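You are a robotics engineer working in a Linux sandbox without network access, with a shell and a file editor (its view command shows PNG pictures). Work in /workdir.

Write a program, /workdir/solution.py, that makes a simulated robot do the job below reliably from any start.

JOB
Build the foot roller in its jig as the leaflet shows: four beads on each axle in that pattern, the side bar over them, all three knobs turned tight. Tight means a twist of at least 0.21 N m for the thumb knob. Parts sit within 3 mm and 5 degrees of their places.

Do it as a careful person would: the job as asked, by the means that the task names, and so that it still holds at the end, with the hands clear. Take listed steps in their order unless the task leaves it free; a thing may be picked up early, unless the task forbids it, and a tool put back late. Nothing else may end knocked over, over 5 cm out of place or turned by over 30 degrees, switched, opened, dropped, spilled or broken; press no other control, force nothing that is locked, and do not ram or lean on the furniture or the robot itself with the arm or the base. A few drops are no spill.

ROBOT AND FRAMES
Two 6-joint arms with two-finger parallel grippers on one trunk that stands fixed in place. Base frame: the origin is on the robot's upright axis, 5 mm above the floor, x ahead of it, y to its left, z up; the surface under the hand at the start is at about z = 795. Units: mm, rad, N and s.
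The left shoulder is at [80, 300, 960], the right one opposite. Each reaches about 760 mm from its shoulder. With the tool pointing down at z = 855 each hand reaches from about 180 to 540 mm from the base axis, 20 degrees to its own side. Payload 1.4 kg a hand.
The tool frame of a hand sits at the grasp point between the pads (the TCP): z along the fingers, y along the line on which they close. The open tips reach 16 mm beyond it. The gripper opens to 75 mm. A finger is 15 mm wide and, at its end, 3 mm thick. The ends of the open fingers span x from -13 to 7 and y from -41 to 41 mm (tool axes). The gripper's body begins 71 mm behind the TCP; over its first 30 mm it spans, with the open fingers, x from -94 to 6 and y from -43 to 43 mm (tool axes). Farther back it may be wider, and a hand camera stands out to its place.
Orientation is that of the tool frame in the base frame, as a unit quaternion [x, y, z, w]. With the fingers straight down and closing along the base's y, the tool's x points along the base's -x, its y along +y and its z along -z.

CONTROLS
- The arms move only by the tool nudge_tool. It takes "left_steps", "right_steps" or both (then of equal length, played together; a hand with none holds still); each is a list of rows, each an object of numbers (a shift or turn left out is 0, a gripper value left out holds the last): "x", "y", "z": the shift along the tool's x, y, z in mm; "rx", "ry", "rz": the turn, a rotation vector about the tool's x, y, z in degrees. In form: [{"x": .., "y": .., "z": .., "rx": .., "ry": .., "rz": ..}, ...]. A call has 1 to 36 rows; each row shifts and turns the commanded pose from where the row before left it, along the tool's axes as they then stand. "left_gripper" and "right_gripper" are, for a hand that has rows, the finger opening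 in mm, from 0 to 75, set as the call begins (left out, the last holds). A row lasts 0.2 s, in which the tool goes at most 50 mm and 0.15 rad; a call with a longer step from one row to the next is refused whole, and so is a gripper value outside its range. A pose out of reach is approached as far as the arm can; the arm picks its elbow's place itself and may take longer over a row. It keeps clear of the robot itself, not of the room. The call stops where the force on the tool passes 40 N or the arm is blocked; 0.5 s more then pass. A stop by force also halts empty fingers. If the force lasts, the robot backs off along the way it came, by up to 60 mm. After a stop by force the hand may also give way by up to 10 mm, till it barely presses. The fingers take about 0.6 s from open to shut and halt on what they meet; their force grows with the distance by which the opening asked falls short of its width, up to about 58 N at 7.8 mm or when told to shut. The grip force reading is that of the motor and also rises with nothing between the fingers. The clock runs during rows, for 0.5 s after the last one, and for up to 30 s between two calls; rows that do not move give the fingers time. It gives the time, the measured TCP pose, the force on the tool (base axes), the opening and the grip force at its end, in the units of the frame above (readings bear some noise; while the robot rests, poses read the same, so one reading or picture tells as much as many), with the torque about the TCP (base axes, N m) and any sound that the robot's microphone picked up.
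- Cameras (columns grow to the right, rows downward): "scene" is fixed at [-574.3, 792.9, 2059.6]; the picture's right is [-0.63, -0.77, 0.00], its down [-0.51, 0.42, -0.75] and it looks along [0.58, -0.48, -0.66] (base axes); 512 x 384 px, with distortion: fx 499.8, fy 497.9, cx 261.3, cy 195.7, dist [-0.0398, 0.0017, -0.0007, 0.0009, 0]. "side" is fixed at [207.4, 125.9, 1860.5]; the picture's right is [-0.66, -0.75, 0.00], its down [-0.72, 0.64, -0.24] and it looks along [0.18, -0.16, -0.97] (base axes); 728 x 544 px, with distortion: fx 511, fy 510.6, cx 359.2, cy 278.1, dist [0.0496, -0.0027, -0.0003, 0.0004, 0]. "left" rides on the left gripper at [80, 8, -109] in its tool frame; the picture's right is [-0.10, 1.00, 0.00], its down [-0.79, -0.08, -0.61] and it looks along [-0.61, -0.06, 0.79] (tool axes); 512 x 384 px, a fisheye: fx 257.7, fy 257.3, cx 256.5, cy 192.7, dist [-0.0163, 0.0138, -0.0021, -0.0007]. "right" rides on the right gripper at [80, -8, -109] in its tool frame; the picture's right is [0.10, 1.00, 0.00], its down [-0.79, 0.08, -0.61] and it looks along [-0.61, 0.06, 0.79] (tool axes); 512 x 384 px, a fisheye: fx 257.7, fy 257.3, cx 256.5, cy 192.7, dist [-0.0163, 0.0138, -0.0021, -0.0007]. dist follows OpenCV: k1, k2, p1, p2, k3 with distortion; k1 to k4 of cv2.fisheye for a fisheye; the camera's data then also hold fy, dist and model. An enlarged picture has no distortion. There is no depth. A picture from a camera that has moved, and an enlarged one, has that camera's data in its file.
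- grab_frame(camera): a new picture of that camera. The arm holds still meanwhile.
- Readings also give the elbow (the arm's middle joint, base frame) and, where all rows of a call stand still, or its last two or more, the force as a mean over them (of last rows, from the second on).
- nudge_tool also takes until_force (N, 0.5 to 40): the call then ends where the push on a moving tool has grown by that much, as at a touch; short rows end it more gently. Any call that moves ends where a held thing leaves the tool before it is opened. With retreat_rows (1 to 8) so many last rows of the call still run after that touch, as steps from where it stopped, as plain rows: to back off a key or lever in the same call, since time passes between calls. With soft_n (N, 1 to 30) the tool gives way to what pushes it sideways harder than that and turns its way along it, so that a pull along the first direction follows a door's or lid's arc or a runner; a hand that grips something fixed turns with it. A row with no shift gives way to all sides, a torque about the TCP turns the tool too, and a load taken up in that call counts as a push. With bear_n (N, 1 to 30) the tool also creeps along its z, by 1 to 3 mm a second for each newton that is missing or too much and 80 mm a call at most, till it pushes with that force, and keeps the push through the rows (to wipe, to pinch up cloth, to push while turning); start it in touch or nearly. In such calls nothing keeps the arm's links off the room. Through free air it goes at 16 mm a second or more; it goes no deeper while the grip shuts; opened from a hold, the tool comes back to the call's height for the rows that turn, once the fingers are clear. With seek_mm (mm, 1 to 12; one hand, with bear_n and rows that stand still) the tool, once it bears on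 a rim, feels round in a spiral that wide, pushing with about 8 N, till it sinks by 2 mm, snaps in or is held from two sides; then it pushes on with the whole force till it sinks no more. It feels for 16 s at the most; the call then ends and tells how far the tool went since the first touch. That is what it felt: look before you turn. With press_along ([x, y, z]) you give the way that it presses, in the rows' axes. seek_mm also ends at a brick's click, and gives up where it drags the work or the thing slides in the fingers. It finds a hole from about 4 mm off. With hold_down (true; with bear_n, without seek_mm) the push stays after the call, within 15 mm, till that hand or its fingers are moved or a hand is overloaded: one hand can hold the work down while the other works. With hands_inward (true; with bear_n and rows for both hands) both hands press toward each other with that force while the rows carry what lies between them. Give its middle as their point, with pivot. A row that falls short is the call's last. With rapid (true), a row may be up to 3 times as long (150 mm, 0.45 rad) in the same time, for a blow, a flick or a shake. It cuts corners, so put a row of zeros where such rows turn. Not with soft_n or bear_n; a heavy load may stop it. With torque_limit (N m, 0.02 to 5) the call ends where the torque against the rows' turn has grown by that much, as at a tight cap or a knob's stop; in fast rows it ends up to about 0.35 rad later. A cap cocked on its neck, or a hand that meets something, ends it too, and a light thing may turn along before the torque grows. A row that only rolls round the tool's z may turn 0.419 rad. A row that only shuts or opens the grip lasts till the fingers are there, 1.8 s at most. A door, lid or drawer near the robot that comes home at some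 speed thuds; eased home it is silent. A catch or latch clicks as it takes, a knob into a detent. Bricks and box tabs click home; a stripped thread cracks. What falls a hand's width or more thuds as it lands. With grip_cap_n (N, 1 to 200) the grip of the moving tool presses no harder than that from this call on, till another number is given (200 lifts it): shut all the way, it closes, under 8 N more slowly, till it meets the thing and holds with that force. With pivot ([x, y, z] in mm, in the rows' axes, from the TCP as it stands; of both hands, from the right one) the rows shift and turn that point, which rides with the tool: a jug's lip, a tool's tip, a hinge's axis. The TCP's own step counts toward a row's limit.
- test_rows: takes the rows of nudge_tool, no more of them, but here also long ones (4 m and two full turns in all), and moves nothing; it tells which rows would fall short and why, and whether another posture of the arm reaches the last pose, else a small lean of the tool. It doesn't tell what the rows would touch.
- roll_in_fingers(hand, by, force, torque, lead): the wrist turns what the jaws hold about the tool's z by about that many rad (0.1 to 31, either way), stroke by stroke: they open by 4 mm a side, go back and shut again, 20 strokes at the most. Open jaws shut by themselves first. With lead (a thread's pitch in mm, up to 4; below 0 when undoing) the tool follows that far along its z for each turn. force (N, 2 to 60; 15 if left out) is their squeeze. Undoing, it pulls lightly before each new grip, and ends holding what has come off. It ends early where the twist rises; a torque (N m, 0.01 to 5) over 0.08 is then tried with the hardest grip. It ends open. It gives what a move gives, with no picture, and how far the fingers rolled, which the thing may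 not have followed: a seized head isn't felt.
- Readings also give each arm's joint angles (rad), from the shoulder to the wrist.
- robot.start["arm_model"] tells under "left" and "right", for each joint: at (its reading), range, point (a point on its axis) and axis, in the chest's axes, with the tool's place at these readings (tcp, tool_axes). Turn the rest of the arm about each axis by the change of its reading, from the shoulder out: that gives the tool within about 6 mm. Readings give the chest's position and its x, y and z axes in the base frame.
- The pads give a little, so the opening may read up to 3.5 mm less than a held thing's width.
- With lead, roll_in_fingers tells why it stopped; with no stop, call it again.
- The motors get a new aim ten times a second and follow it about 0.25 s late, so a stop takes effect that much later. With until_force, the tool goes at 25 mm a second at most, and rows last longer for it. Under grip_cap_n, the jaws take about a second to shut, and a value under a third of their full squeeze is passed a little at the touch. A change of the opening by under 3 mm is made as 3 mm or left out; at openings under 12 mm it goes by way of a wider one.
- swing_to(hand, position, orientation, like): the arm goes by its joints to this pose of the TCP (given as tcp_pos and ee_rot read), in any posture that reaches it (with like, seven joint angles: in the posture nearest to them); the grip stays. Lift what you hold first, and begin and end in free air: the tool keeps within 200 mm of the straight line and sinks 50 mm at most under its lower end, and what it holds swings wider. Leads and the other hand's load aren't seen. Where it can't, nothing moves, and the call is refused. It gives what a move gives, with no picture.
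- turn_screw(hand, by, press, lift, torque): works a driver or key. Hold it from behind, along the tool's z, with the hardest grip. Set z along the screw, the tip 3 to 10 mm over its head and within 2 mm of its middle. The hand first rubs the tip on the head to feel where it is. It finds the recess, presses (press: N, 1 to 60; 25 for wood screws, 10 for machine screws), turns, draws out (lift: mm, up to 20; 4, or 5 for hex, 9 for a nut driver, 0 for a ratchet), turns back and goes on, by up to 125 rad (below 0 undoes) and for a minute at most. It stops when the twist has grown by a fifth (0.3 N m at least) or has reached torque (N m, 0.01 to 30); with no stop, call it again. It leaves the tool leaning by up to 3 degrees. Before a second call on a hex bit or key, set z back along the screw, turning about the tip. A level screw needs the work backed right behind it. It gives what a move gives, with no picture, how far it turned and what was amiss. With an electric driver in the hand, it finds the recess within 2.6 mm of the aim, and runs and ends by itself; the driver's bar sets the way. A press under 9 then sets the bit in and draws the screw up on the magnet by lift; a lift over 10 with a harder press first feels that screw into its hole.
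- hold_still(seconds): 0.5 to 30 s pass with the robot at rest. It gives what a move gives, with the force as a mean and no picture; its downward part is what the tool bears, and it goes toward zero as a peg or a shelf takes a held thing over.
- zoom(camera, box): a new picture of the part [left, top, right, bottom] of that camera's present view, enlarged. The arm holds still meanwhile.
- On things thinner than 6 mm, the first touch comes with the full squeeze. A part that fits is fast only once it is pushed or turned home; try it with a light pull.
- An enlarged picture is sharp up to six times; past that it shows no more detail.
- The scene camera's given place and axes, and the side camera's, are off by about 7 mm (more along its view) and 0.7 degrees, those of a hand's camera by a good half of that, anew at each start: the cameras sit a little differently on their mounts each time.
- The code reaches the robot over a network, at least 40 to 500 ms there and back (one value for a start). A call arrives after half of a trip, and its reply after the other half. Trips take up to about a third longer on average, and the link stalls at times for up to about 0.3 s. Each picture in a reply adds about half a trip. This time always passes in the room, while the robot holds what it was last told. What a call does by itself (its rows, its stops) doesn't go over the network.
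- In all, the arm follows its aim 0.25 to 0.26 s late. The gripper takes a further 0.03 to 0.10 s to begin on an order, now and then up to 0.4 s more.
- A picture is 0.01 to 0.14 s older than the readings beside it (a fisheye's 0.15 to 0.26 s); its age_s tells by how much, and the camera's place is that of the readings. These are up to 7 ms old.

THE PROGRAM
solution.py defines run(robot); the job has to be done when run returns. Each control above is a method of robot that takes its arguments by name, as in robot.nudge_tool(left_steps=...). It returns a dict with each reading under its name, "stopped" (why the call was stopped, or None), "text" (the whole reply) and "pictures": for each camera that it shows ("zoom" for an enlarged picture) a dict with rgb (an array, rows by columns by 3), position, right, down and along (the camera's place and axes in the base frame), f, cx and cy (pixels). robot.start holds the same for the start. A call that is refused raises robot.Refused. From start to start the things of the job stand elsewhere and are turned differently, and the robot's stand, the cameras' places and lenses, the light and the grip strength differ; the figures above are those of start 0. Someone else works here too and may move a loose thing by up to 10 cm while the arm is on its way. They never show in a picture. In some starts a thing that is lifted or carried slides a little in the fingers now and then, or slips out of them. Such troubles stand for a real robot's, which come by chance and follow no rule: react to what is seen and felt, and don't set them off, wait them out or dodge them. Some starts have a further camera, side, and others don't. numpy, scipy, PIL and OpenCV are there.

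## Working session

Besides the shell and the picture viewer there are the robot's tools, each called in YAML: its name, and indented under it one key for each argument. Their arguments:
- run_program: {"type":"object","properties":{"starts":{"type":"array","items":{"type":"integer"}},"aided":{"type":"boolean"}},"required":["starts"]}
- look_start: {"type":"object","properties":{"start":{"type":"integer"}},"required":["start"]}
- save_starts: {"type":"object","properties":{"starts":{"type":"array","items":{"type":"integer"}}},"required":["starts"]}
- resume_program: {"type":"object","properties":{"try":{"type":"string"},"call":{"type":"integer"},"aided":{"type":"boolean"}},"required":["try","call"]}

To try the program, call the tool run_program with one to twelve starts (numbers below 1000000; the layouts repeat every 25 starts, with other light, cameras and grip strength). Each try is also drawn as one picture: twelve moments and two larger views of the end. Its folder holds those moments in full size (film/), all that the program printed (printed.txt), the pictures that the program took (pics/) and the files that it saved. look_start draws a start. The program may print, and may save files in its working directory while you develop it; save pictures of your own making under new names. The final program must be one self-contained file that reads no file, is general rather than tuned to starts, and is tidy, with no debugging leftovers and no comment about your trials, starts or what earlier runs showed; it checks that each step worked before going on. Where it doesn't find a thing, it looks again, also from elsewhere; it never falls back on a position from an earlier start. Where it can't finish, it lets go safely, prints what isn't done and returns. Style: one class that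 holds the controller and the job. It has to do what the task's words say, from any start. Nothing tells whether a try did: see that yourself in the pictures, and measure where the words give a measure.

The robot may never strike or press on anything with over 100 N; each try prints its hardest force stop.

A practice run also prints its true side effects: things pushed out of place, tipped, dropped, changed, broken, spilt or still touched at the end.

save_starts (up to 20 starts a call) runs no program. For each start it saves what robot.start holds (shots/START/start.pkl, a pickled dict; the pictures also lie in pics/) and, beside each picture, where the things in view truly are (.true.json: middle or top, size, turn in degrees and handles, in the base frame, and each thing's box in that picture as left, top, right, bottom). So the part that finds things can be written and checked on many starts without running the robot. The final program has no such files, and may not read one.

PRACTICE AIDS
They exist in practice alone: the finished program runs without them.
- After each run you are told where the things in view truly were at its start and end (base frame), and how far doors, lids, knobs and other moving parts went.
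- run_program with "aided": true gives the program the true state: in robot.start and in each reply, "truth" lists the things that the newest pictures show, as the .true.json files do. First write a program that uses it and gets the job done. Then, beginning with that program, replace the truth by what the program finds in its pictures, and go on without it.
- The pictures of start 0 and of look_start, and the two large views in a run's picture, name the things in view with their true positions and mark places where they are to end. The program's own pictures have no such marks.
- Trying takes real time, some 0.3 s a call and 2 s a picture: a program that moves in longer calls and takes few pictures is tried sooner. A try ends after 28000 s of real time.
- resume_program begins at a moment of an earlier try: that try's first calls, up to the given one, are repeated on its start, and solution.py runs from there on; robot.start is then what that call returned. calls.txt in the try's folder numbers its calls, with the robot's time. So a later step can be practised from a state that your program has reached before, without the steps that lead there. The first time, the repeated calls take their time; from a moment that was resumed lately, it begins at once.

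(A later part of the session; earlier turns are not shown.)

View /workdir/v/a.png

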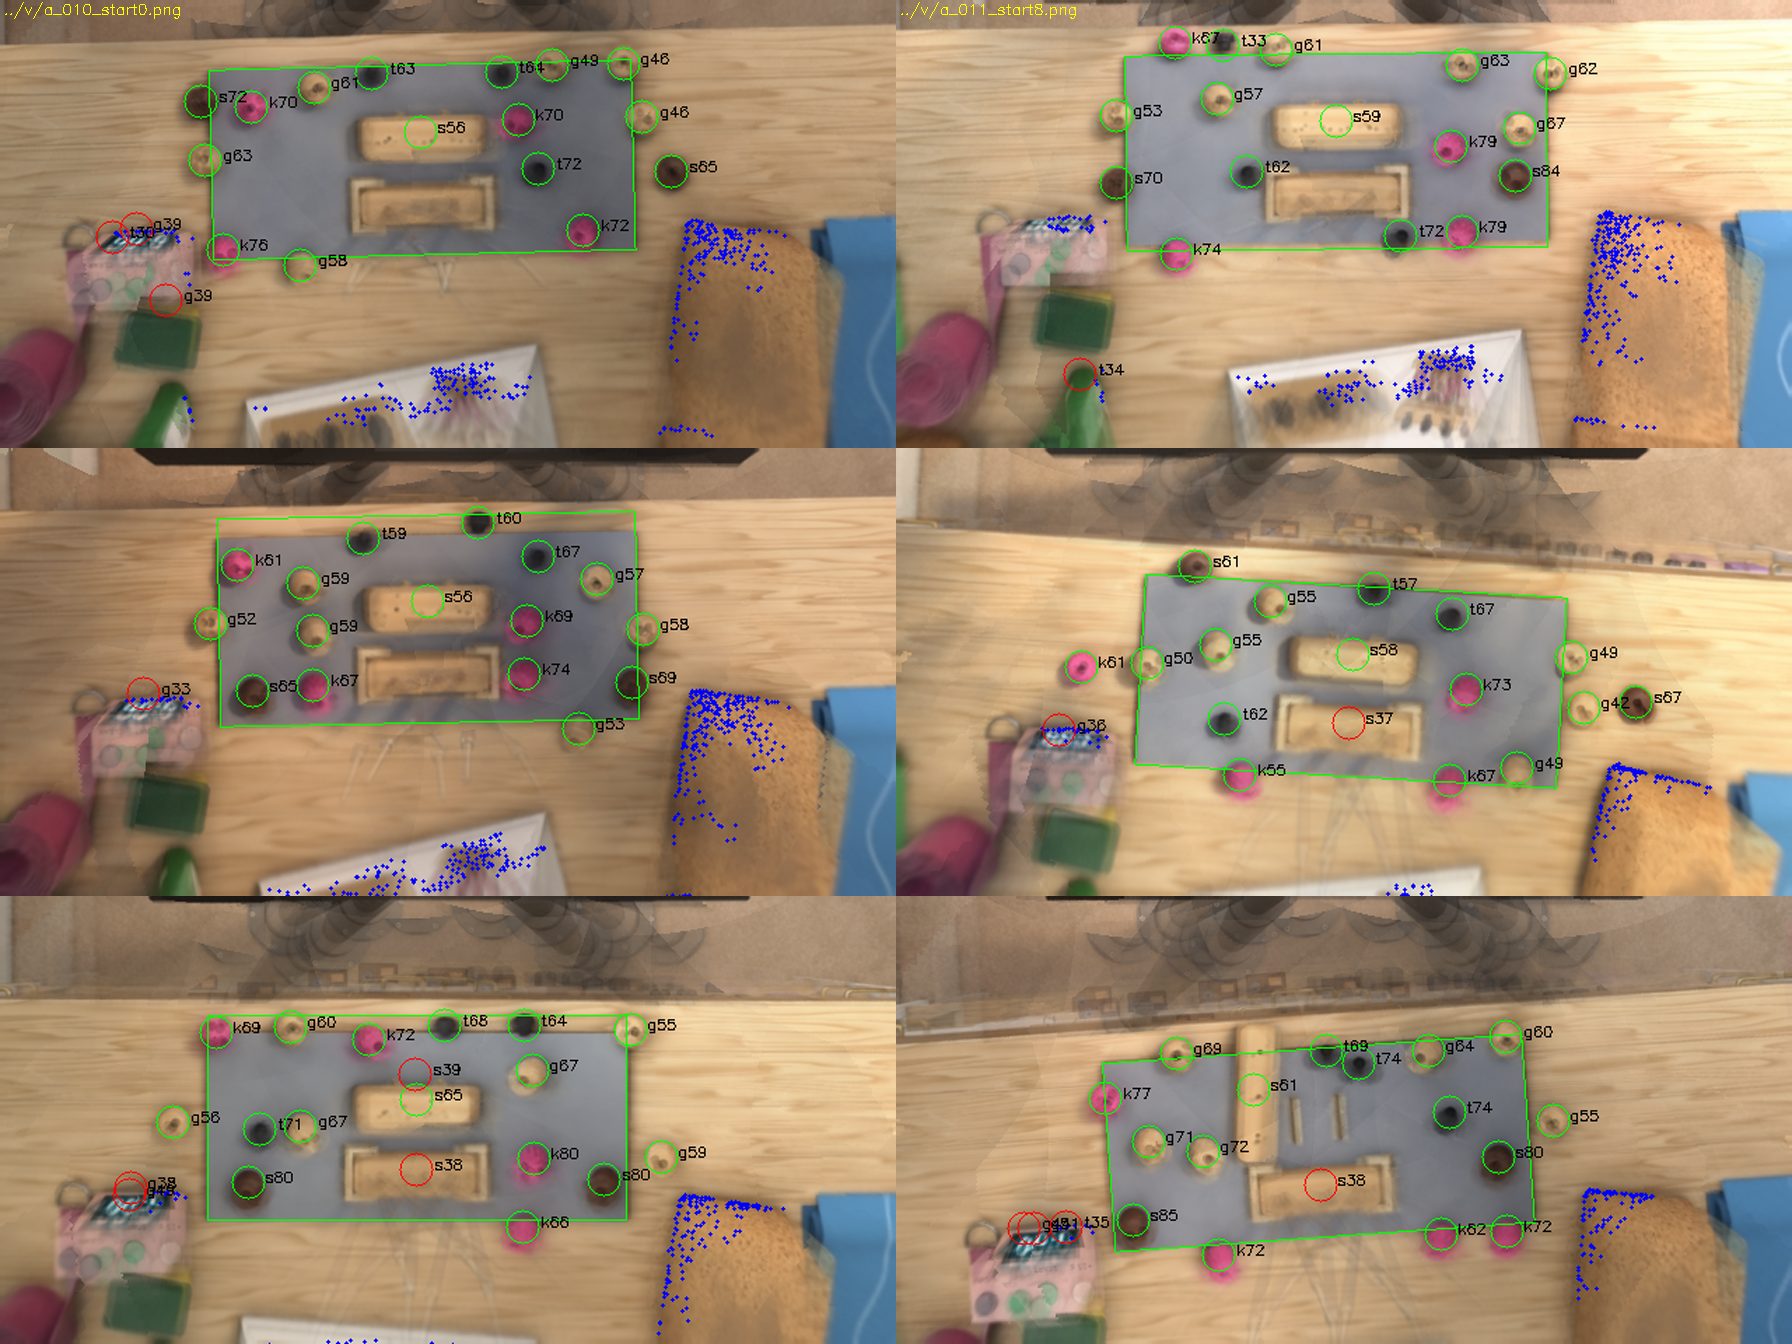

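```bash
cd /workdir && ls && ls src dev runs && wc -l src/* dev/*.py && cat src/a_geom.py
```

```text
dev
pics
runs
shots
solution.py
src
start0
v
dev:
F0.pkl
F1.pkl
F12.pkl
F15.pkl
F18.pkl
F19.pkl
F20.pkl
F22.pkl
F23.pkl
F3.pkl
F5.pkl
F8.pkl
armfit.py
ba1.py
ba_006_start0.pkl
ba_006_start1.pkl
ba_006_start25.pkl
base.py
boxfit.py
cal0.pkl
cal1.pkl
cam.py
d0.pkl
d1.pkl
d12.pkl
d15.pkl
d18.pkl
d19.pkl
d20.pkl
d22.pkl
d23.pkl
d3.pkl
d5.pkl
d8.pkl
f0.pkl
f1.pkl
f12.pkl
f15.pkl
f18.pkl
f19.pkl
f20.pkl
f22.pkl
f23.pkl
f3.pkl
f5.pkl
f8.pkl
lib.py
mk.sh
mont.py
ortho.py
prep.py
reach.py
sift1.py
stats.py
t1.py
t10.py
t2.py
t3.py
t4.py
t5.py
t6.py
t7.py
t8.py
t9.py
t_cal.py
t_cal2.py
tr0.pkl
tr1.pkl
tr12.pkl
tr15.pkl
tr18.pkl
tr19.pkl
tr20.pkl
tr22.pkl
tr23.pkl
tr3.pkl
tr5.pkl
tr8.pkl
views0.pkl
views1.pkl
x_dev.py
x_fric.py
x_survey.py

runs:
003_start1
004_start0
005_start0
006_start0
006_start1
006_start25
007_start0
008_start0
008_start1
008_start12
008_start15
008_start18
008_start19
008_start20
008_start22
008_start23
008_start3
008_start5
008_start8
009_start0
009_start1
009_start12
009_start2
009_start23
009_start5
009_start8
009_start9
010_start0
011_start1
011_start12
011_start23
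011_start5
011_start8
012_start0
012_start12

src:
a_geom.py
b_shapes.py
c_sight.py
d_find.py
f_job.py
  370 src/a_geom.py
  100 src/b_shapes.py
   97 src/c_sight.py
  179 src/d_find.py
   93 src/f_job.py
   30 dev/armfit.py
   62 dev/ba1.py
   79 dev/base.py
   30 dev/boxfit.py
   26 dev/cam.py
   37 dev/lib.py
   14 dev/mont.py
   19 dev/ortho.py
   12 dev/prep.py
   11 dev/reach.py
   10 dev/sift1.py
   13 dev/stats.py
    9 dev/t1.py
   15 dev/t10.py
   18 dev/t2.py
   12 dev/t3.py
   19 dev/t4.py
   14 dev/t5.py
   15 dev/t6.py
   26 dev/t7.py
   11 dev/t8.py
   20 dev/t9.py
   25 dev/t_cal.py
   23 dev/t_cal2.py
   28 dev/x_dev.py
   20 dev/x_fric.py
   14 dev/x_survey.py
 1451 total
"""Builds the foot roller in its jig: twelve beads, the side bar and three thumb knobs.

Lengths are in mm and angles in rad; poses are 4 x 4 matrices. Once the arms are calibrated,
heights count from the table top.
"""
from itertools import product
from types import SimpleNamespace as Record

import cv2
import numpy as np
from scipy import ndimage, sparse
from scipy.linalg import block_diag
from scipy.spatial.transform import Rotation

DEG = np.pi / 180
EX, EY, EZ = np.eye(3)


# ---------------------------------------------------------------- poses

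def norm(v):
    return np.sqrt(np.sum(np.square(v), axis=-1))


def unit(v):
    return v / (norm(v)[..., None] + 1e-12)


def wrap(angle, period=2 * np.pi):
    return (angle + period / 2) % period - period / 2


def bearing(v):
    return np.arctan2(v[1], v[0])


def angle_between(a, b):
    return np.arccos(np.clip(unit(a) @ unit(b), -1, 1))


def rot(vector):
    return cv2.Rodrigues(np.asarray(vector, float))[0]


def rotvec(matrix):
    return Rotation.from_matrix(matrix).as_rotvec()


def skew(v):
    return np.cross(np.eye(3), np.asarray(v)[..., None, :])


def rigid(turn=None, shift=(0, 0, 0)):
    pose = np.eye(4)
    if turn is not None:
        pose[:3, :3] = turn
    pose[:3, 3] = shift
    return pose


def inv(pose):
    return rigid(pose[:3, :3].T, -pose[:3, 3] @ pose[:3, :3])


def apply(pose, points):
    return np.asarray(points, float) @ pose[:3, :3].T + pose[:3, 3]


def shifted(pose, shift):
    return rigid(pose[:3, :3], pose[:3, 3] + shift)


def stepped(pose, step):
    """The pose turned about its own origin by step[:3] and shifted by step[3:], in base axes."""
    return rigid(rot(step[:3]) @ pose[:3, :3], pose[:3, 3] + step[3:])


def difference(pose, origin):
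    """The step that leads from origin to pose."""
    return np.r_[rotvec(pose[:3, :3] @ origin[:3, :3].T), pose[:3, 3] - origin[:3, 3]]


def tool_turn(heading, lean):
    """Tool axes for fingers that lean out of the downward vertical toward a heading."""
    return rot(EZ * heading) @ rot(-EY * lean) @ np.diag([-1.0, 1.0, -1.0])


# ---------------------------------------------------------------- arms

LINK_WEIGHTS = np.array([13.7, 9.8, 4.4, 9.8])
# Expected size of an arm's faults. Rows: joint offsets, gear ratios, sag per N m, backlash,
# the camera's seat (turn, shift) and the shoulder's seat (turn, shift).
FAULT_SPREAD = np.array([[0.02, 0.02, 0.02, 0.05, 0.05, 0.05],
                         [0.003] * 6,
                         [1e-6, 0.002, 0.002, 0.008, 0.008, 1e-6],
                         [0.003, 0.002, 0.001, 0.001, 0.003, 0.003],
                         [0.006, 0.006, 0.006, 4, 4, 4],
                         [0.002, 0.002, 0.002, 15, 15, 15]])


def make_arm(start, name):
    """Link lengths, joint ranges and the camera's seat, out of the robot's own description."""
    model = start["arm_model"][name]
    points, ranges = np.array(model["point"]), np.array(model["range"])
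    forearm, yaw_axis = points[4] - points[3], np.array(model["axis"][5])
    wrist = points[5] + yaw_axis * (yaw_axis @ (points[4] - points[5]))
    arm = Record(
        name=name, side=np.sign(points[0][1]),
        base=np.r_[points[0][:2], points[1][2]] + np.round(start["chest position"], -1),
        lengths=(norm((points[1] - points[0])[:2]), norm(points[3] - points[1]), norm(forearm),
                 norm(wrist - points[4])),
        bend=model["at"][1] + model["at"][3] - np.arctan2(norm(forearm[:2]), forearm[2]),
        tip=np.array(model["tool_axes"]) @ (model["tcp"] - wrist),
        limits=np.array([[-2.5, 2.5], ranges[1], ranges[3], ranges[4], ranges[5] - np.pi / 2, ranges[6]]),
        faults=np.zeros((6, 6)), level=np.eye(4), slack=np.zeros(6), command=read_pose(start, name),
        gap=start[name + "_finger_gap"])
    arm.mount = inv(arm.command) @ camera_pose(start["pictures"][name])
    arm.joints = arm.aim = solve_joints(arm, arm.command)
    arm.signs = np.sign(np.sum(np.delete(model["axis"], 2, axis=0) * chain(arm, arm.joints)[2], axis=1))
    return arm


def read_pose(reply, name):
    return rigid(Rotation.from_quat(reply[name + "_ee_rot"]).as_matrix(), reply[name + "_tcp_pos"])


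def chain(arm, q):
    """The tool's pose, and a point and the direction of each joint's axis."""
    reach, upper, fore, link = arm.lengths
    yaw = rot(EZ * q[0])
    shoulder = arm.base + reach * yaw[:, 0]
    elbow = shoulder + upper * (yaw @ rot(EY * q[1]))[:, 2]
    knuckle = elbow + fore * (yaw @ rot(EY * (q[1] + q[2] - arm.bend)))[:, 2]
    pitch = yaw @ rot(EY * (q[1] + q[2] + q[3]))
    wrist = knuckle + link * pitch[:, 2]
    turn = pitch @ rot(EX * q[4]) @ rot(EZ * q[5])
    return (rigid(turn, wrist + turn @ arm.tip),
            np.array([arm.base, shoulder, elbow, knuckle, wrist, wrist]),
            np.array([EZ, yaw[:, 1], yaw[:, 1], yaw[:, 1], pitch[:, 0], turn[:, 2]]))


def joint_effects(arm, q, point):
    """How each joint turns the tool and shifts a point that rides with it."""
    _, points, axes = chain(arm, q)
    return np.c_[axes, np.cross(axes, point - points)].T


def read_joints(arm, reply):
    """The joint angles that agree best with both the joint readings and the pose reading."""
    q = arm.signs * (np.delete(reply[arm.name + "_joint angles"], 2) - [0, 0, 0, 0, np.pi / 2, 0])
    pose, weight = chain(arm, q)[0], np.array([0.6] * 3 + [0.005] * 3)
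    rows = weight[:, None] * joint_effects(arm, q, pose[:3, 3])
    miss = weight * difference(read_pose(reply, arm.name), pose)
    return q + np.linalg.solve(rows.T @ rows + np.eye(6), rows.T @ miss)


def solve_joints(arm, pose, margin=0.0):
    """The joint angles for a tool pose, or None if they are not that far inside their ranges."""
    reach, upper, fore, link = arm.lengths
    wrist = apply(pose, -arm.tip) - arm.base
    yaw = bearing(wrist)
    turn = rot(-EZ * yaw) @ pose[:3, :3]
    swing = -np.arcsin(np.clip(turn[1, 2], -1, 1))
    pitch = np.arctan2(turn[0, 2], turn[2, 2]) % (2 * np.pi)
    roll = bearing((rot(-EX * swing) @ rot(-EY * pitch) @ turn)[:, 0])
    out, up = norm(wrist[:2]) - reach - link * np.sin(pitch), wrist[2] - link * np.cos(pitch)
    fold = (out ** 2 + up ** 2 - upper ** 2 - fore ** 2) / (2 * upper * fore)
    if margin and abs(fold) > np.cos(0.2 + 2 * margin):
        return None
    elbow = np.arccos(np.clip(fold, -1, 1))
    shoulder = np.arctan2(out, up) - np.arctan2(fore * np.sin(elbow), upper + fore * np.cos(elbow))
    q = np.array([yaw, shoulder, elbow + arm.bend, pitch - shoulder - elbow - arm.bend, swing, roll])
    inside = np.all(q > arm.limits[:, 0] + margin) and np.all(q < arm.limits[:, 1] - margin)
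    return q if inside or not margin else None


def fault_terms(arm, q, slack):
    """What each joint's offset, gear ratio, sag and backlash are multiplied by in this posture."""
    pose, points, axes = chain(arm, q)
    centres = np.vstack([(points[1:4] + points[2:5]) / 2, points[4] + 70 * pose[:3, 2]])
    load = np.zeros(6)
    for j in range(1, 5):
        moment = LINK_WEIGHTS[j - 1:] @ (centres[j - 1:] - points[j]) / 1000
        load[j] = moment[0] * axes[j][1] - moment[1] * axes[j][0]
    return np.array([np.ones(6), q, load, -slack])


def friction(arm, q):
    """How far each joint trails its aim: the part that stays, and the part that opposes its motion."""
    load = abs(fault_terms(arm, q, arm.slack)[2])
    return (([0, -2, -17, -2, 0, 0] + q * [-4, 0, 8, 4, 5, 0]) / 1000,
            ([4.5, 6, 3, 7, 10, 9.6] + load * [0, 1.7, 2, 9, 5, 0]) / 1000)


def true_joints(arm, q, slack):
    return q + np.sum(arm.faults[:4] * fault_terms(arm, q, slack), axis=0)


def shoulder_seat(arm):
    home = rigid(shift=arm.base)
    return arm.level @ stepped(home, arm.faults[5]) @ inv(home)


def true_pose(arm, q, slack):
    """Where the tool really is when the motors read q."""
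    return shoulder_seat(arm) @ chain(arm, true_joints(arm, q, slack))[0]


def tool_pose(arm):
    return true_pose(arm, arm.joints, arm.slack)


def motor_joints(arm, pose, slack=np.zeros(6), margin=0.03):
    """What the motors have to read for the tool really to be at a pose; None if out of reach."""
    goal = solve_joints(arm, inv(shoulder_seat(arm)) @ pose, margin)
    if goal is None:
        return None
    q = goal - arm.faults[0]
    q = q + goal - true_joints(arm, q, slack)
    return q if np.all(q > arm.limits[:, 0] + margin) and np.all(q < arm.limits[:, 1] - margin) else None


def camera_seat(arm):
    return stepped(arm.mount, arm.faults[4])


# ---------------------------------------------------------------- cameras

def camera_pose(picture):
    u, _, vt = np.linalg.svd(np.column_stack([picture["right"], picture["down"], picture["along"]]))
    return rigid(u @ vt, picture["position"])


def make_view(picture, arm):
    """A hand camera's picture together with the pose that the arm's model gives it."""
    return Record(rgb=picture["rgb"], hand=arm.name, joints=arm.joints, slack=arm.slack, gap=arm.gap,
                  pose=tool_pose(arm) @ camera_seat(arm),
                  focal=np.array([picture["f"], picture.get("fy", picture["f"])]),
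                  centre=np.array([picture["cx"], picture["cy"]]) - 0.5,
                  fisheye=np.r_[picture["dist"][::-1], 1] if picture.get("model") == "fisheye" else None)


def project(view, points):
    local = (np.asarray(points, float) - view.pose[:3, 3]) @ view.pose[:3, :3]
    if view.fisheye is None:
        scale = 1 / np.maximum(local[..., 2], 1e-3)
    else:
        radius = norm(local[..., :2]) + 1e-9
        angle = np.arctan2(radius, local[..., 2])
        scale = angle * np.polyval(view.fisheye, np.minimum(angle, 1.5) ** 2) / radius
    return local[..., :2] * scale[..., None] * view.focal + view.centre


def sight_lines(view, pixels):
    """Unit vectors through pixels, in the camera's axes."""
    flat = (np.asarray(pixels, float) - view.centre) / view.focal
    if view.fisheye is None:
        return unit(np.concatenate([flat, np.ones_like(flat[..., :1])], axis=-1))
    angle = radius = norm(flat)[..., None] + 1e-9
    for _ in range(6):
        angle = radius / np.polyval(view.fisheye, angle ** 2)
    return np.concatenate([flat * np.sin(angle) / radius, np.cos(angle)], axis=-1)


# ---------------------------------------------------------------- calibration

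def track_features(views):
    """Spots seen in three or more views: each sighting's view, spot and line of sight."""
    sift = cv2.SIFT_create(contrastThreshold=0.015, enable_precise_upscale=True)
    lines, marks = [], []
    for view in views:
        grey = cv2.cvtColor(view.rgb, cv2.COLOR_RGB2GRAY)
        keys, words = sift.detectAndCompute(grey, cv2.erode(view.open, np.ones((11, 11))))
        small = np.array([key.size < 14 for key in keys])
        lines.append(sight_lines(view, np.array([key.pt for key in keys])[small]))
        marks.append(np.sqrt(words[small] / words[small].sum(axis=1, keepdims=True)))
    first = np.r_[0, np.cumsum([len(line) for line in lines])]
    links = []
    for i, j in zip(*np.triu_indices(len(views), 1)):
        alike = marks[i] @ marks[j].T
        best, likest, mutual = alike.argmax(axis=1), alike.max(axis=1), alike.max(axis=0)
        alike[np.arange(len(best)), best] = 0
        a = np.flatnonzero((1 - likest < 0.64 * (1 - alike.max(axis=1))) & (mutual[best] == likest))
        if len(a) < 18:
            continue
        here, there = lines[i][a], lines[j][best[a]]
        _, agree = cv2.findEssentialMat(here[:, :2] / here[:, 2:], there[:, :2] / there[:, 2:], np.eye(3),
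                                        cv2.USAC_ACCURATE, 0.999, 0.005)
        if agree is not None and agree.sum() >= 16:
            links.append(np.c_[first[i] + a, first[j] + best[a]][agree.ravel() > 0])
    links = np.concatenate(links)
    graph = sparse.coo_matrix((np.ones(len(links)), links.T), (first[-1], first[-1]))
    spot = sparse.csgraph.connected_components(graph, directed=False)[1]
    keep = np.bincount(spot)[spot] >= 3
    return (np.repeat(np.arange(len(views)), np.diff(first))[keep],
            np.unique(spot[keep], return_inverse=True)[1], np.concatenate(lines)[keep])


def fault_effects(arm, view):
    """The camera pose that the model gives for a view, and how each fault would move it."""
    tool = true_pose(arm, view.joints, view.slack)
    camera = tool @ camera_seat(arm)
    by_joint = joint_effects(arm, true_joints(arm, view.joints, view.slack), camera[:3, 3] - arm.faults[5, 3:])
    by_shoulder = np.eye(6)
    by_shoulder[3:, :3] = -skew(camera[:3, 3] - arm.base)
    blocks = [by_joint * term for term in fault_terms(arm, view.joints, view.slack)]
    return camera, np.hstack(blocks + [block_diag(tool[:3, :3], tool[:3, :3]), by_shoulder])


def calibrate(arms, views):
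    """Bundle adjustment of the arms' faults and the views' poses; gives the well-placed spots."""
    seen_in, spot, lines = track_features(views)
    n, count = len(views), spot.max() + 1
    scatter = np.array([0.002] * 3 + [0.6] * 3)

    def gathered(shape, index, values):
        total = np.zeros(shape + values.shape[1:])
        np.add.at(total, index, values)
        return total

    for k, tolerance in enumerate(np.repeat([0.06, 0.03, 0.015, 0.008, 0.004, 0.002], 3)):
        poses = np.array([view.pose for view in views])[seen_in]
        eyes, rays = poses[:, :3, 3], np.einsum("nij,nj->ni", poses[:, :3, :3], lines)
        if k in (0, 2, 4, 7):
            across = np.eye(3) - 0.9999 * rays[:, :, None] * rays[:, None, :]
            spots = np.linalg.solve(gathered((count,), spot, across),
                                    gathered((count,), spot, across @ (eyes + 500 * rays)[..., None]))[..., 0]
        distance, toward = norm(spots[spot] - eyes), unit(spots[spot] - eyes)
        miss = norm(toward - rays)
        weight = (2 * (distance > 80) / np.hypot(tolerance, miss))[:, None, None]
        error = weight * (toward - rays)[..., None]
        by_spot = weight * (np.eye(3) - toward[:, :, None] * toward[:, None, :]) / distance[:, None, None]
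        by_view = np.concatenate([weight * skew(rays), -by_spot], axis=2).transpose(0, 2, 1)
        spread = np.linalg.inv(gathered((count,), spot, by_spot @ by_spot) + 1e-5 * np.eye(3))
        pull = gathered((count,), spot, by_spot @ error)
        mixed = gathered((count, n), (spot, seen_in), by_view @ by_spot).reshape(count, 6 * n, 3)
        reduced = mixed @ spread
        prior = np.tile(FAULT_SPREAD.ravel() ** -2, len(arms))
        matrix = block_diag(block_diag(*gathered((n,), seen_in, by_view @ by_view.transpose(0, 2, 1)))
                            - np.tensordot(reduced, mixed, ([0, 2], [0, 2])), np.diag(prior))
        slope = np.r_[gathered((n,), seen_in, by_view @ error).ravel() - (reduced @ pull).sum(axis=0)[:, 0],
                      prior * np.ravel([arm.faults for arm in arms])]
        for i, view in enumerate(views):
            a = [arm.name for arm in arms].index(view.hand)
            modelled, effects = fault_effects(arms[a], view)
            columns = np.r_[6 * i + np.arange(6), 6 * n + 36 * a + np.arange(36)]
            rows = np.c_[np.eye(6), -effects] / scatter[:, None]
            matrix[np.ix_(columns, columns)] += rows.T @ rows
            slope[columns] += rows.T @ (difference(view.pose, modelled) / scatter)
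        step = -np.linalg.solve(matrix, slope)
        spots -= (spread @ (pull + (step[:6 * n] @ mixed)[..., None]))[..., 0]
        for view, change in zip(views, step.reshape(-1, 6)):
            view.pose = stepped(view.pose, change)
        for arm, change in zip(arms, step[6 * n:].reshape(-1, 6, 6)):
            arm.faults = arm.faults + change
    sure = (np.bincount(spot, miss < 0.004) >= 3) & (np.trace(spread, axis1=1, axis2=2) < 9)
    return spots[sure], np.median(miss)


def table_frame(spots, height):
    """The transform that puts the plane of the table's spots, near that height, at z = 0."""
    spots = spots[abs(spots[:, 2] - height) < 45]
    terms = np.c_[spots[:, :2], np.ones(len(spots))]
    trios = np.random.default_rng(0).integers(len(spots), size=(600, 3))
    planes = (np.linalg.pinv(terms[trios]) @ spots[trios, 2:])[..., 0]
    plane = max(planes[norm(planes[:, :2]) < 0.04], key=lambda p: np.sum(abs(terms @ p - spots[:, 2]) < 1.5))
    for _ in range(8):
        weight = 1 / (1 + ((terms @ plane - spots[:, 2]) / 2) ** 2)
        plane = np.linalg.lstsq(terms * weight[:, None], spots[:, 2] * weight)[0]
    return rigid(rot([-plane[1], plane[0], 0])) @ rigid(shift=-plane[2] * EZ)
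```

```bash
cd /workdir && cat src/b_shapes.py src/c_sight.py
```

```text
# ---------------------------------------------------------------- shapes

def swept(profile, creases=(), core=(0, 0), at=(0, 0, 0), sides=40):
    """Edge pieces of a (radius, height) profile that runs from the top down, round a rectangular core.

    Each row holds a piece's middle, its direction, the normals of its two faces and whether it is a crease.
    """
    rings, sharp = [profile[0]], [False]
    for i, (a, b) in enumerate(zip(profile, profile[1:]), 1):
        pieces = int(abs(a[1] - b[1]) // 3) + 1
        rings += list(np.linspace(a, b, pieces + 1)[1:])
        sharp += [False] * (pieces - 1) + [i in creases]
    angles = (np.arange(sides + 1) + 0.5) * 2 * np.pi / sides
    outward = np.c_[np.cos(angles), np.sin(angles), 0 * angles]
    path = np.c_[np.sign(outward) * [*core, 0] + at, outward]
    path = np.vstack([np.linspace(a, b, int(norm(a - b) // 5) + 1, endpoint=False) for a, b in zip(path, path[1:])])
    corners = np.array([path[:, :3] + max(r, 0.01) * path[:, 3:] + h * EZ for r, h in rings])
    around, down = np.roll(corners, -1, axis=1) - corners, np.diff(corners, axis=0)
    faces = unit(np.cross(down, around[1:] + around[:-1]))
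    marks = np.array(sharp)[:, None, None] + 0 * corners[..., :1]
    level = np.dstack([(corners + around / 2)[1:-1], unit(around[1:-1]), faces[:-1], faces[1:], marks[1:-1]])
    upright = np.dstack([corners[:-1] + down / 2, -unit(down), np.roll(faces, 1, axis=1), faces, 0 * marks[1:]])
    edges = np.vstack([level.reshape(-1, 13), upright.reshape(-1, 13)])
    convex = np.sum(np.cross(edges[:, 6:9], edges[:, 9:12]) * edges[:, 3:6], axis=1) > 0.02
    return edges[convex | (edges[:, 12] > 0)]


def mirrored(profile):
    return profile + [(r, -h) for r, h in profile[::-1]]


def make_shape(name, edges, blocks, **more):
    """Blocks are rounded slabs that fill the shape: x, bottom, top, radius and half the core's sides."""
    skin = [swept([(0, top), (r / 2, top), (r, top), (r, low), (0, low)], (1,), core, x * EX, 16)[:, :3]
            for x, low, top, r, *core in blocks]
    return Record(name=name, edges=np.vstack(edges), blocks=np.array(blocks, float), skin=np.vstack(skin), **more)


def make_bead(name, shoulder, creases):
    profile = mirrored([(6.6, 9), (6.6, 12.2), (7.4, 13)] + shoulder)
    creases = [i for crease in creases for i in (crease, len(profile) - 1 - crease)]
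    return make_shape(name, [swept(profile, creases)], [(0, -13, 13, 17, 0, 0), (0, -9, 9, 21, 0, 0)],
                      width=42, foot=13, rise=6, squeeze=30)


AXLES = (-60, 0, 60)
SLAB = mirrored([(0, 8), (11, 8), (12, 7)])
SLAB_CORE = (83, 15.5)
SHOULDER, STUD_TOP = 106, 130
GROOVED = make_bead("grooved bead", [(17.7, 13), (20.8, 10.3)], (1, 3))
KNOBBLY = make_bead("knobbly bead", [(17.5, 13), (19.5, 11), (20.3, 8)], (1,))
SMOOTH = make_bead("smooth bead", [(16, 13), (18.5, 12.3), (20.3, 10.5), (21, 8)], (1,))
KNOB = make_shape("thumb knob",
                  [swept([(0, 11.5), (13.2, 11.5), (14.4, 10.3), (14.4, 1.5), (13.4, 0.5), (8, 0.5), (8, -11.5), (0, -11.5)])],
                  [(0, 0.5, 11.5, 14.5, 0, 0), (0, -11.5, 2, 8, 0, 0)], width=29, foot=11.5, rise=9, squeeze=20)
BAR = make_shape("side bar",
                 [swept(SLAB, core=SLAB_CORE, sides=24)]
                 + [swept(mirrored([(3.5, 5), (3.5, 7.4), (4.1, 8), (6, 8)]), (1, 6), at=x * EX, sides=24)
                    for x in AXLES], [(0, -8, 8, 12, *SLAB_CORE)], width=55, foot=8, rise=6, squeeze=55)
FRAME = make_shape("frame",
                   [swept([(0, STUD_TOP), (2.2, STUD_TOP), (2.8, STUD_TOP - 0.6), (2.8, SHOULDER), (5, SHOULDER),
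                           (6, SHOULDER - 1), (6, 0)], at=x * EX, sides=24) for x in AXLES],
                   [(0, -16, 3, 2, 106, 38)] + [(x, 0, SHOULDER, 6, 0, 0) for x in AXLES]
                   + [(x, SHOULDER, STUD_TOP, 3, 0, 0) for x in AXLES])


def thing_distance(thing, points):
    """Roughly how far points lie outside a thing; negative inside."""
    x, y, z = apply(inv(thing.pose), points).T
    return np.min([np.maximum(np.hypot(np.maximum(abs(x - at) - long, 0), np.maximum(abs(y) - wide, 0)) - r,
                              np.maximum(low - z, z - top))
                   for at, low, top, r, long, wide in thing.shape.blocks], axis=0).T


def finger_distance(points, gap):
    """Roughly how far points, in tool axes, lie outside the fingers."""
    x, y, z = points.T
    beyond = abs(y) - gap / 2
    thickness = np.interp(z, [-50, -20, 0, 14], [25, 10, 5, 3])
    slope = np.interp(x, [-94, -75, -55, -37, -5], [-56, -50, -38, -20, 15])
    return np.max([-beyond, beyond - thickness, x - 6, -94 - x, 0.75 * (z - slope), -66 - z], axis=0).T


# Boxes (least and greatest corner, tool axes) round the palm, the wrist, the camera's stalk and the camera.
HAND_BOXES = np.array([[[-95, -48, -92], [6, 48, -64]], [[-94, -34, -205], [-12, 34, -92]],
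                       [[-12, -13, -127], [70, 13, -116]], [[66, -19, -136], [95, 19, -107]]])


def body_distance(points):
    """How far points, in tool axes, lie outside the rest of the hand."""
    return np.min([np.maximum(low - points, points - high).max(axis=-1) for low, high in HAND_BOXES], axis=0)


def hand_outline(gap):
    """The points of the hand that can come lowest, in tool axes."""
    tips = [(x, side * (gap / 2 + y), 14) for x in (-6, 6) for y in (0, 3) for side in (-1, 1)]
    return np.vstack([tips] + [list(product(*box.T)) for box in HAND_BOXES[:2]]
                     + [(80 + 15 * np.cos(a), y, -121 + 15 * np.sin(a)) for a in (0, np.pi / 2) for y in (-19, 19)])


# ---------------------------------------------------------------- fitting shapes to pictures

def sample(image, pixels):
    flat = pixels.reshape(len(pixels), -1, 2).astype(np.float32)
    values = cv2.remap(image, flat, None, cv2.INTER_LINEAR, borderMode=cv2.BORDER_REPLICATE)
    return values.reshape(pixels.shape[:-1] + image.shape[2:])


def tones_of(rgb, blur):
    """Log brightness, and the log ratios of red to green and of green to blue."""
    logs = np.log(cv2.GaussianBlur(rgb.astype(np.float32), (0, 0), blur) + 20)
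    return logs @ np.float32([[0.3, 1.5, 0], [0.5, -1.5, 1.5], [0.2, 0, -1.5]])


def mask_hand(view, seat, margin):
    """Marks the part of a wide view that neither the lens's rim nor its own hand covers."""
    pixels = np.mgrid[1.5:view.rgb.shape[1]:4, 1.5:view.rgb.shape[0]:4].T
    rays = apply(seat, sight_lines(view, pixels)[:, :, None] * np.arange(70, 200, 4)[:, None])
    clear = np.minimum(finger_distance(rays, view.gap), body_distance(rays)).min(axis=2) > margin
    clear &= norm(pixels - view.centre) < 1.03 * view.focal[0]
    view.open = np.pad(np.kron(clear[1:-1, 1:-1], np.ones((4, 4))), 4).astype(np.uint8)


def visible_edges(thing, view, others, most):
    """Points on the thing's outline and creases that the view shows, and their directions; in its own axes."""
    edges, eye = thing.shape.edges, apply(inv(thing.pose), view.pose[:3, 3])
    one, two = (np.sum((eye - edges[:, :3]) * edges[:, k:k + 3], axis=1) > 0 for k in (6, 9))
    edges = edges[(one != two) | (one & (edges[:, 12] > 0))]
    edges = edges[::len(edges) // most + 1]
    points = apply(thing.pose, edges[:, :3])
    shown = sample(view.open, project(view, points)) > 0
    rays = points[:, None] + unit(view.pose[:3, 3] - points)[:, None] * np.linspace(1.6, 9, 24)[:, None] ** 2
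    shown &= thing_distance(thing, rays[:, :14]).min(axis=1) > -0.7
    for other in others:
        shown &= thing_distance(other, rays).min(axis=1) > 0.7
    for tool, gap in view.hands:
        if norm(tool[:3, 3] - thing.pose[:3, 3]) < 220:
            local = apply(inv(tool), rays)
            shown &= np.minimum(finger_distance(local, gap), body_distance(local)).min(axis=1) > 1.2
    return edges[shown, :3], edges[shown, 3:6]


def edge_profiles(view, pose, edges, reach):
    """Across each edge: its point and direction, the offsets tried, and how much each looks like that edge."""
    points, along = apply(pose, edges[0]), edges[1] @ pose[:3, :3].T
    sight = unit(points - view.pose[:3, 3])
    across = unit(np.cross(along, sight))
    pixels, aside, onward = project(view, np.array([points, points + across, points + np.cross(sight, across)]))
    step = max(1 / np.median(norm(aside - pixels)), reach / 9)
    count = max(int(reach / step), 2) + 2
    offsets = np.arange(-count, count + 1) * step
    grid = (pixels[:, None, None] + (aside - pixels)[:, None, None] * offsets[:, None, None]
            + (onward - pixels)[:, None, None] * step * np.array([-1, 0, 1])[:, None])
    tones = sample(view.tones, grid)
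    change = norm((tones[:, 2:] - tones[:, :-2]).mean(axis=2))
    stray = norm(ndimage.uniform_filter1d(tones[:, :, 2] - tones[:, :, 0], 3, axis=1))[:, 1:-1]
    return points, across, offsets[1:-1], change, (change ** 2 - stray ** 2) / (change ** 2 + stray ** 2 + 0.002)


def fit(thing, views, spread, reaches=(5, 4, 3, 2, 1.5, 1, 0.7), others=(), axes=np.eye(3), most=300):
    """Moves a thing so that its edges fall on those in the views.

    Spread tells how far it may be off (turn, shift) in the given axes. The result's score, up to 1, tells
    how much of its outline the pictures bear out.
    """
    found = Record(shape=thing.shape, pose=thing.pose, score=0.0)
    scale = block_diag(axes, axes) / np.asarray(spread)
    prior = scale @ scale.T
    for k, reach in enumerate(reaches):
        if k % 2 == 0:
            outlines = [(view, visible_edges(found, view, others, most)) for view in views]
        rows, misses, widths, merits = [], [], [], []
        for view, edges in outlines:
            if len(edges[0]) < 5:
                continue
            points, across, offsets, change, likeness = edge_profiles(view, found.pose, edges, reach)
            before, here, after = change[:, :-2], change[:, 1:-1], change[:, 2:]
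            merit = np.maximum(likeness[:, 1:-1], 0) * (here >= before) * (here > after)
            rank = merit * np.sqrt(here) * np.exp(-1.5 * (offsets[1:-1] / offsets[-1]) ** 2)
            best = np.arange(len(points)), rank.argmax(axis=1)
            between = 0.5 * (after - before)[best] / np.maximum((2 * here - before - after)[best], 1e-6)
            misses.append(offsets[best[1] + 1] + np.clip(between, -1, 1) * (offsets[1] - offsets[0]))
            rows.append(np.c_[np.cross(points - found.pose[:3, 3], across), across])
            widths.append(np.full(len(points), 0.3 * offsets[-1]))
            merits.append(merit[best])
        if not rows:
            return Record(shape=thing.shape, pose=thing.pose, score=0.0)
        rows, misses, widths, merits = map(np.concatenate, (rows, misses, widths, merits))
        step, pull = np.zeros(6), prior @ difference(thing.pose, found.pose)
        for slack in (3, 1.5, 1):
            agreement = merits / (1 + ((misses - rows @ step) / (slack * widths)) ** 2)
            weighted = rows.T * 0.2 * agreement / widths ** 2
            step = np.linalg.solve(weighted @ rows + prior, weighted @ misses + pull)
        found.pose, found.score = stepped(found.pose, step), agreement.sum() / (len(agreement) + 10)
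    return found
```

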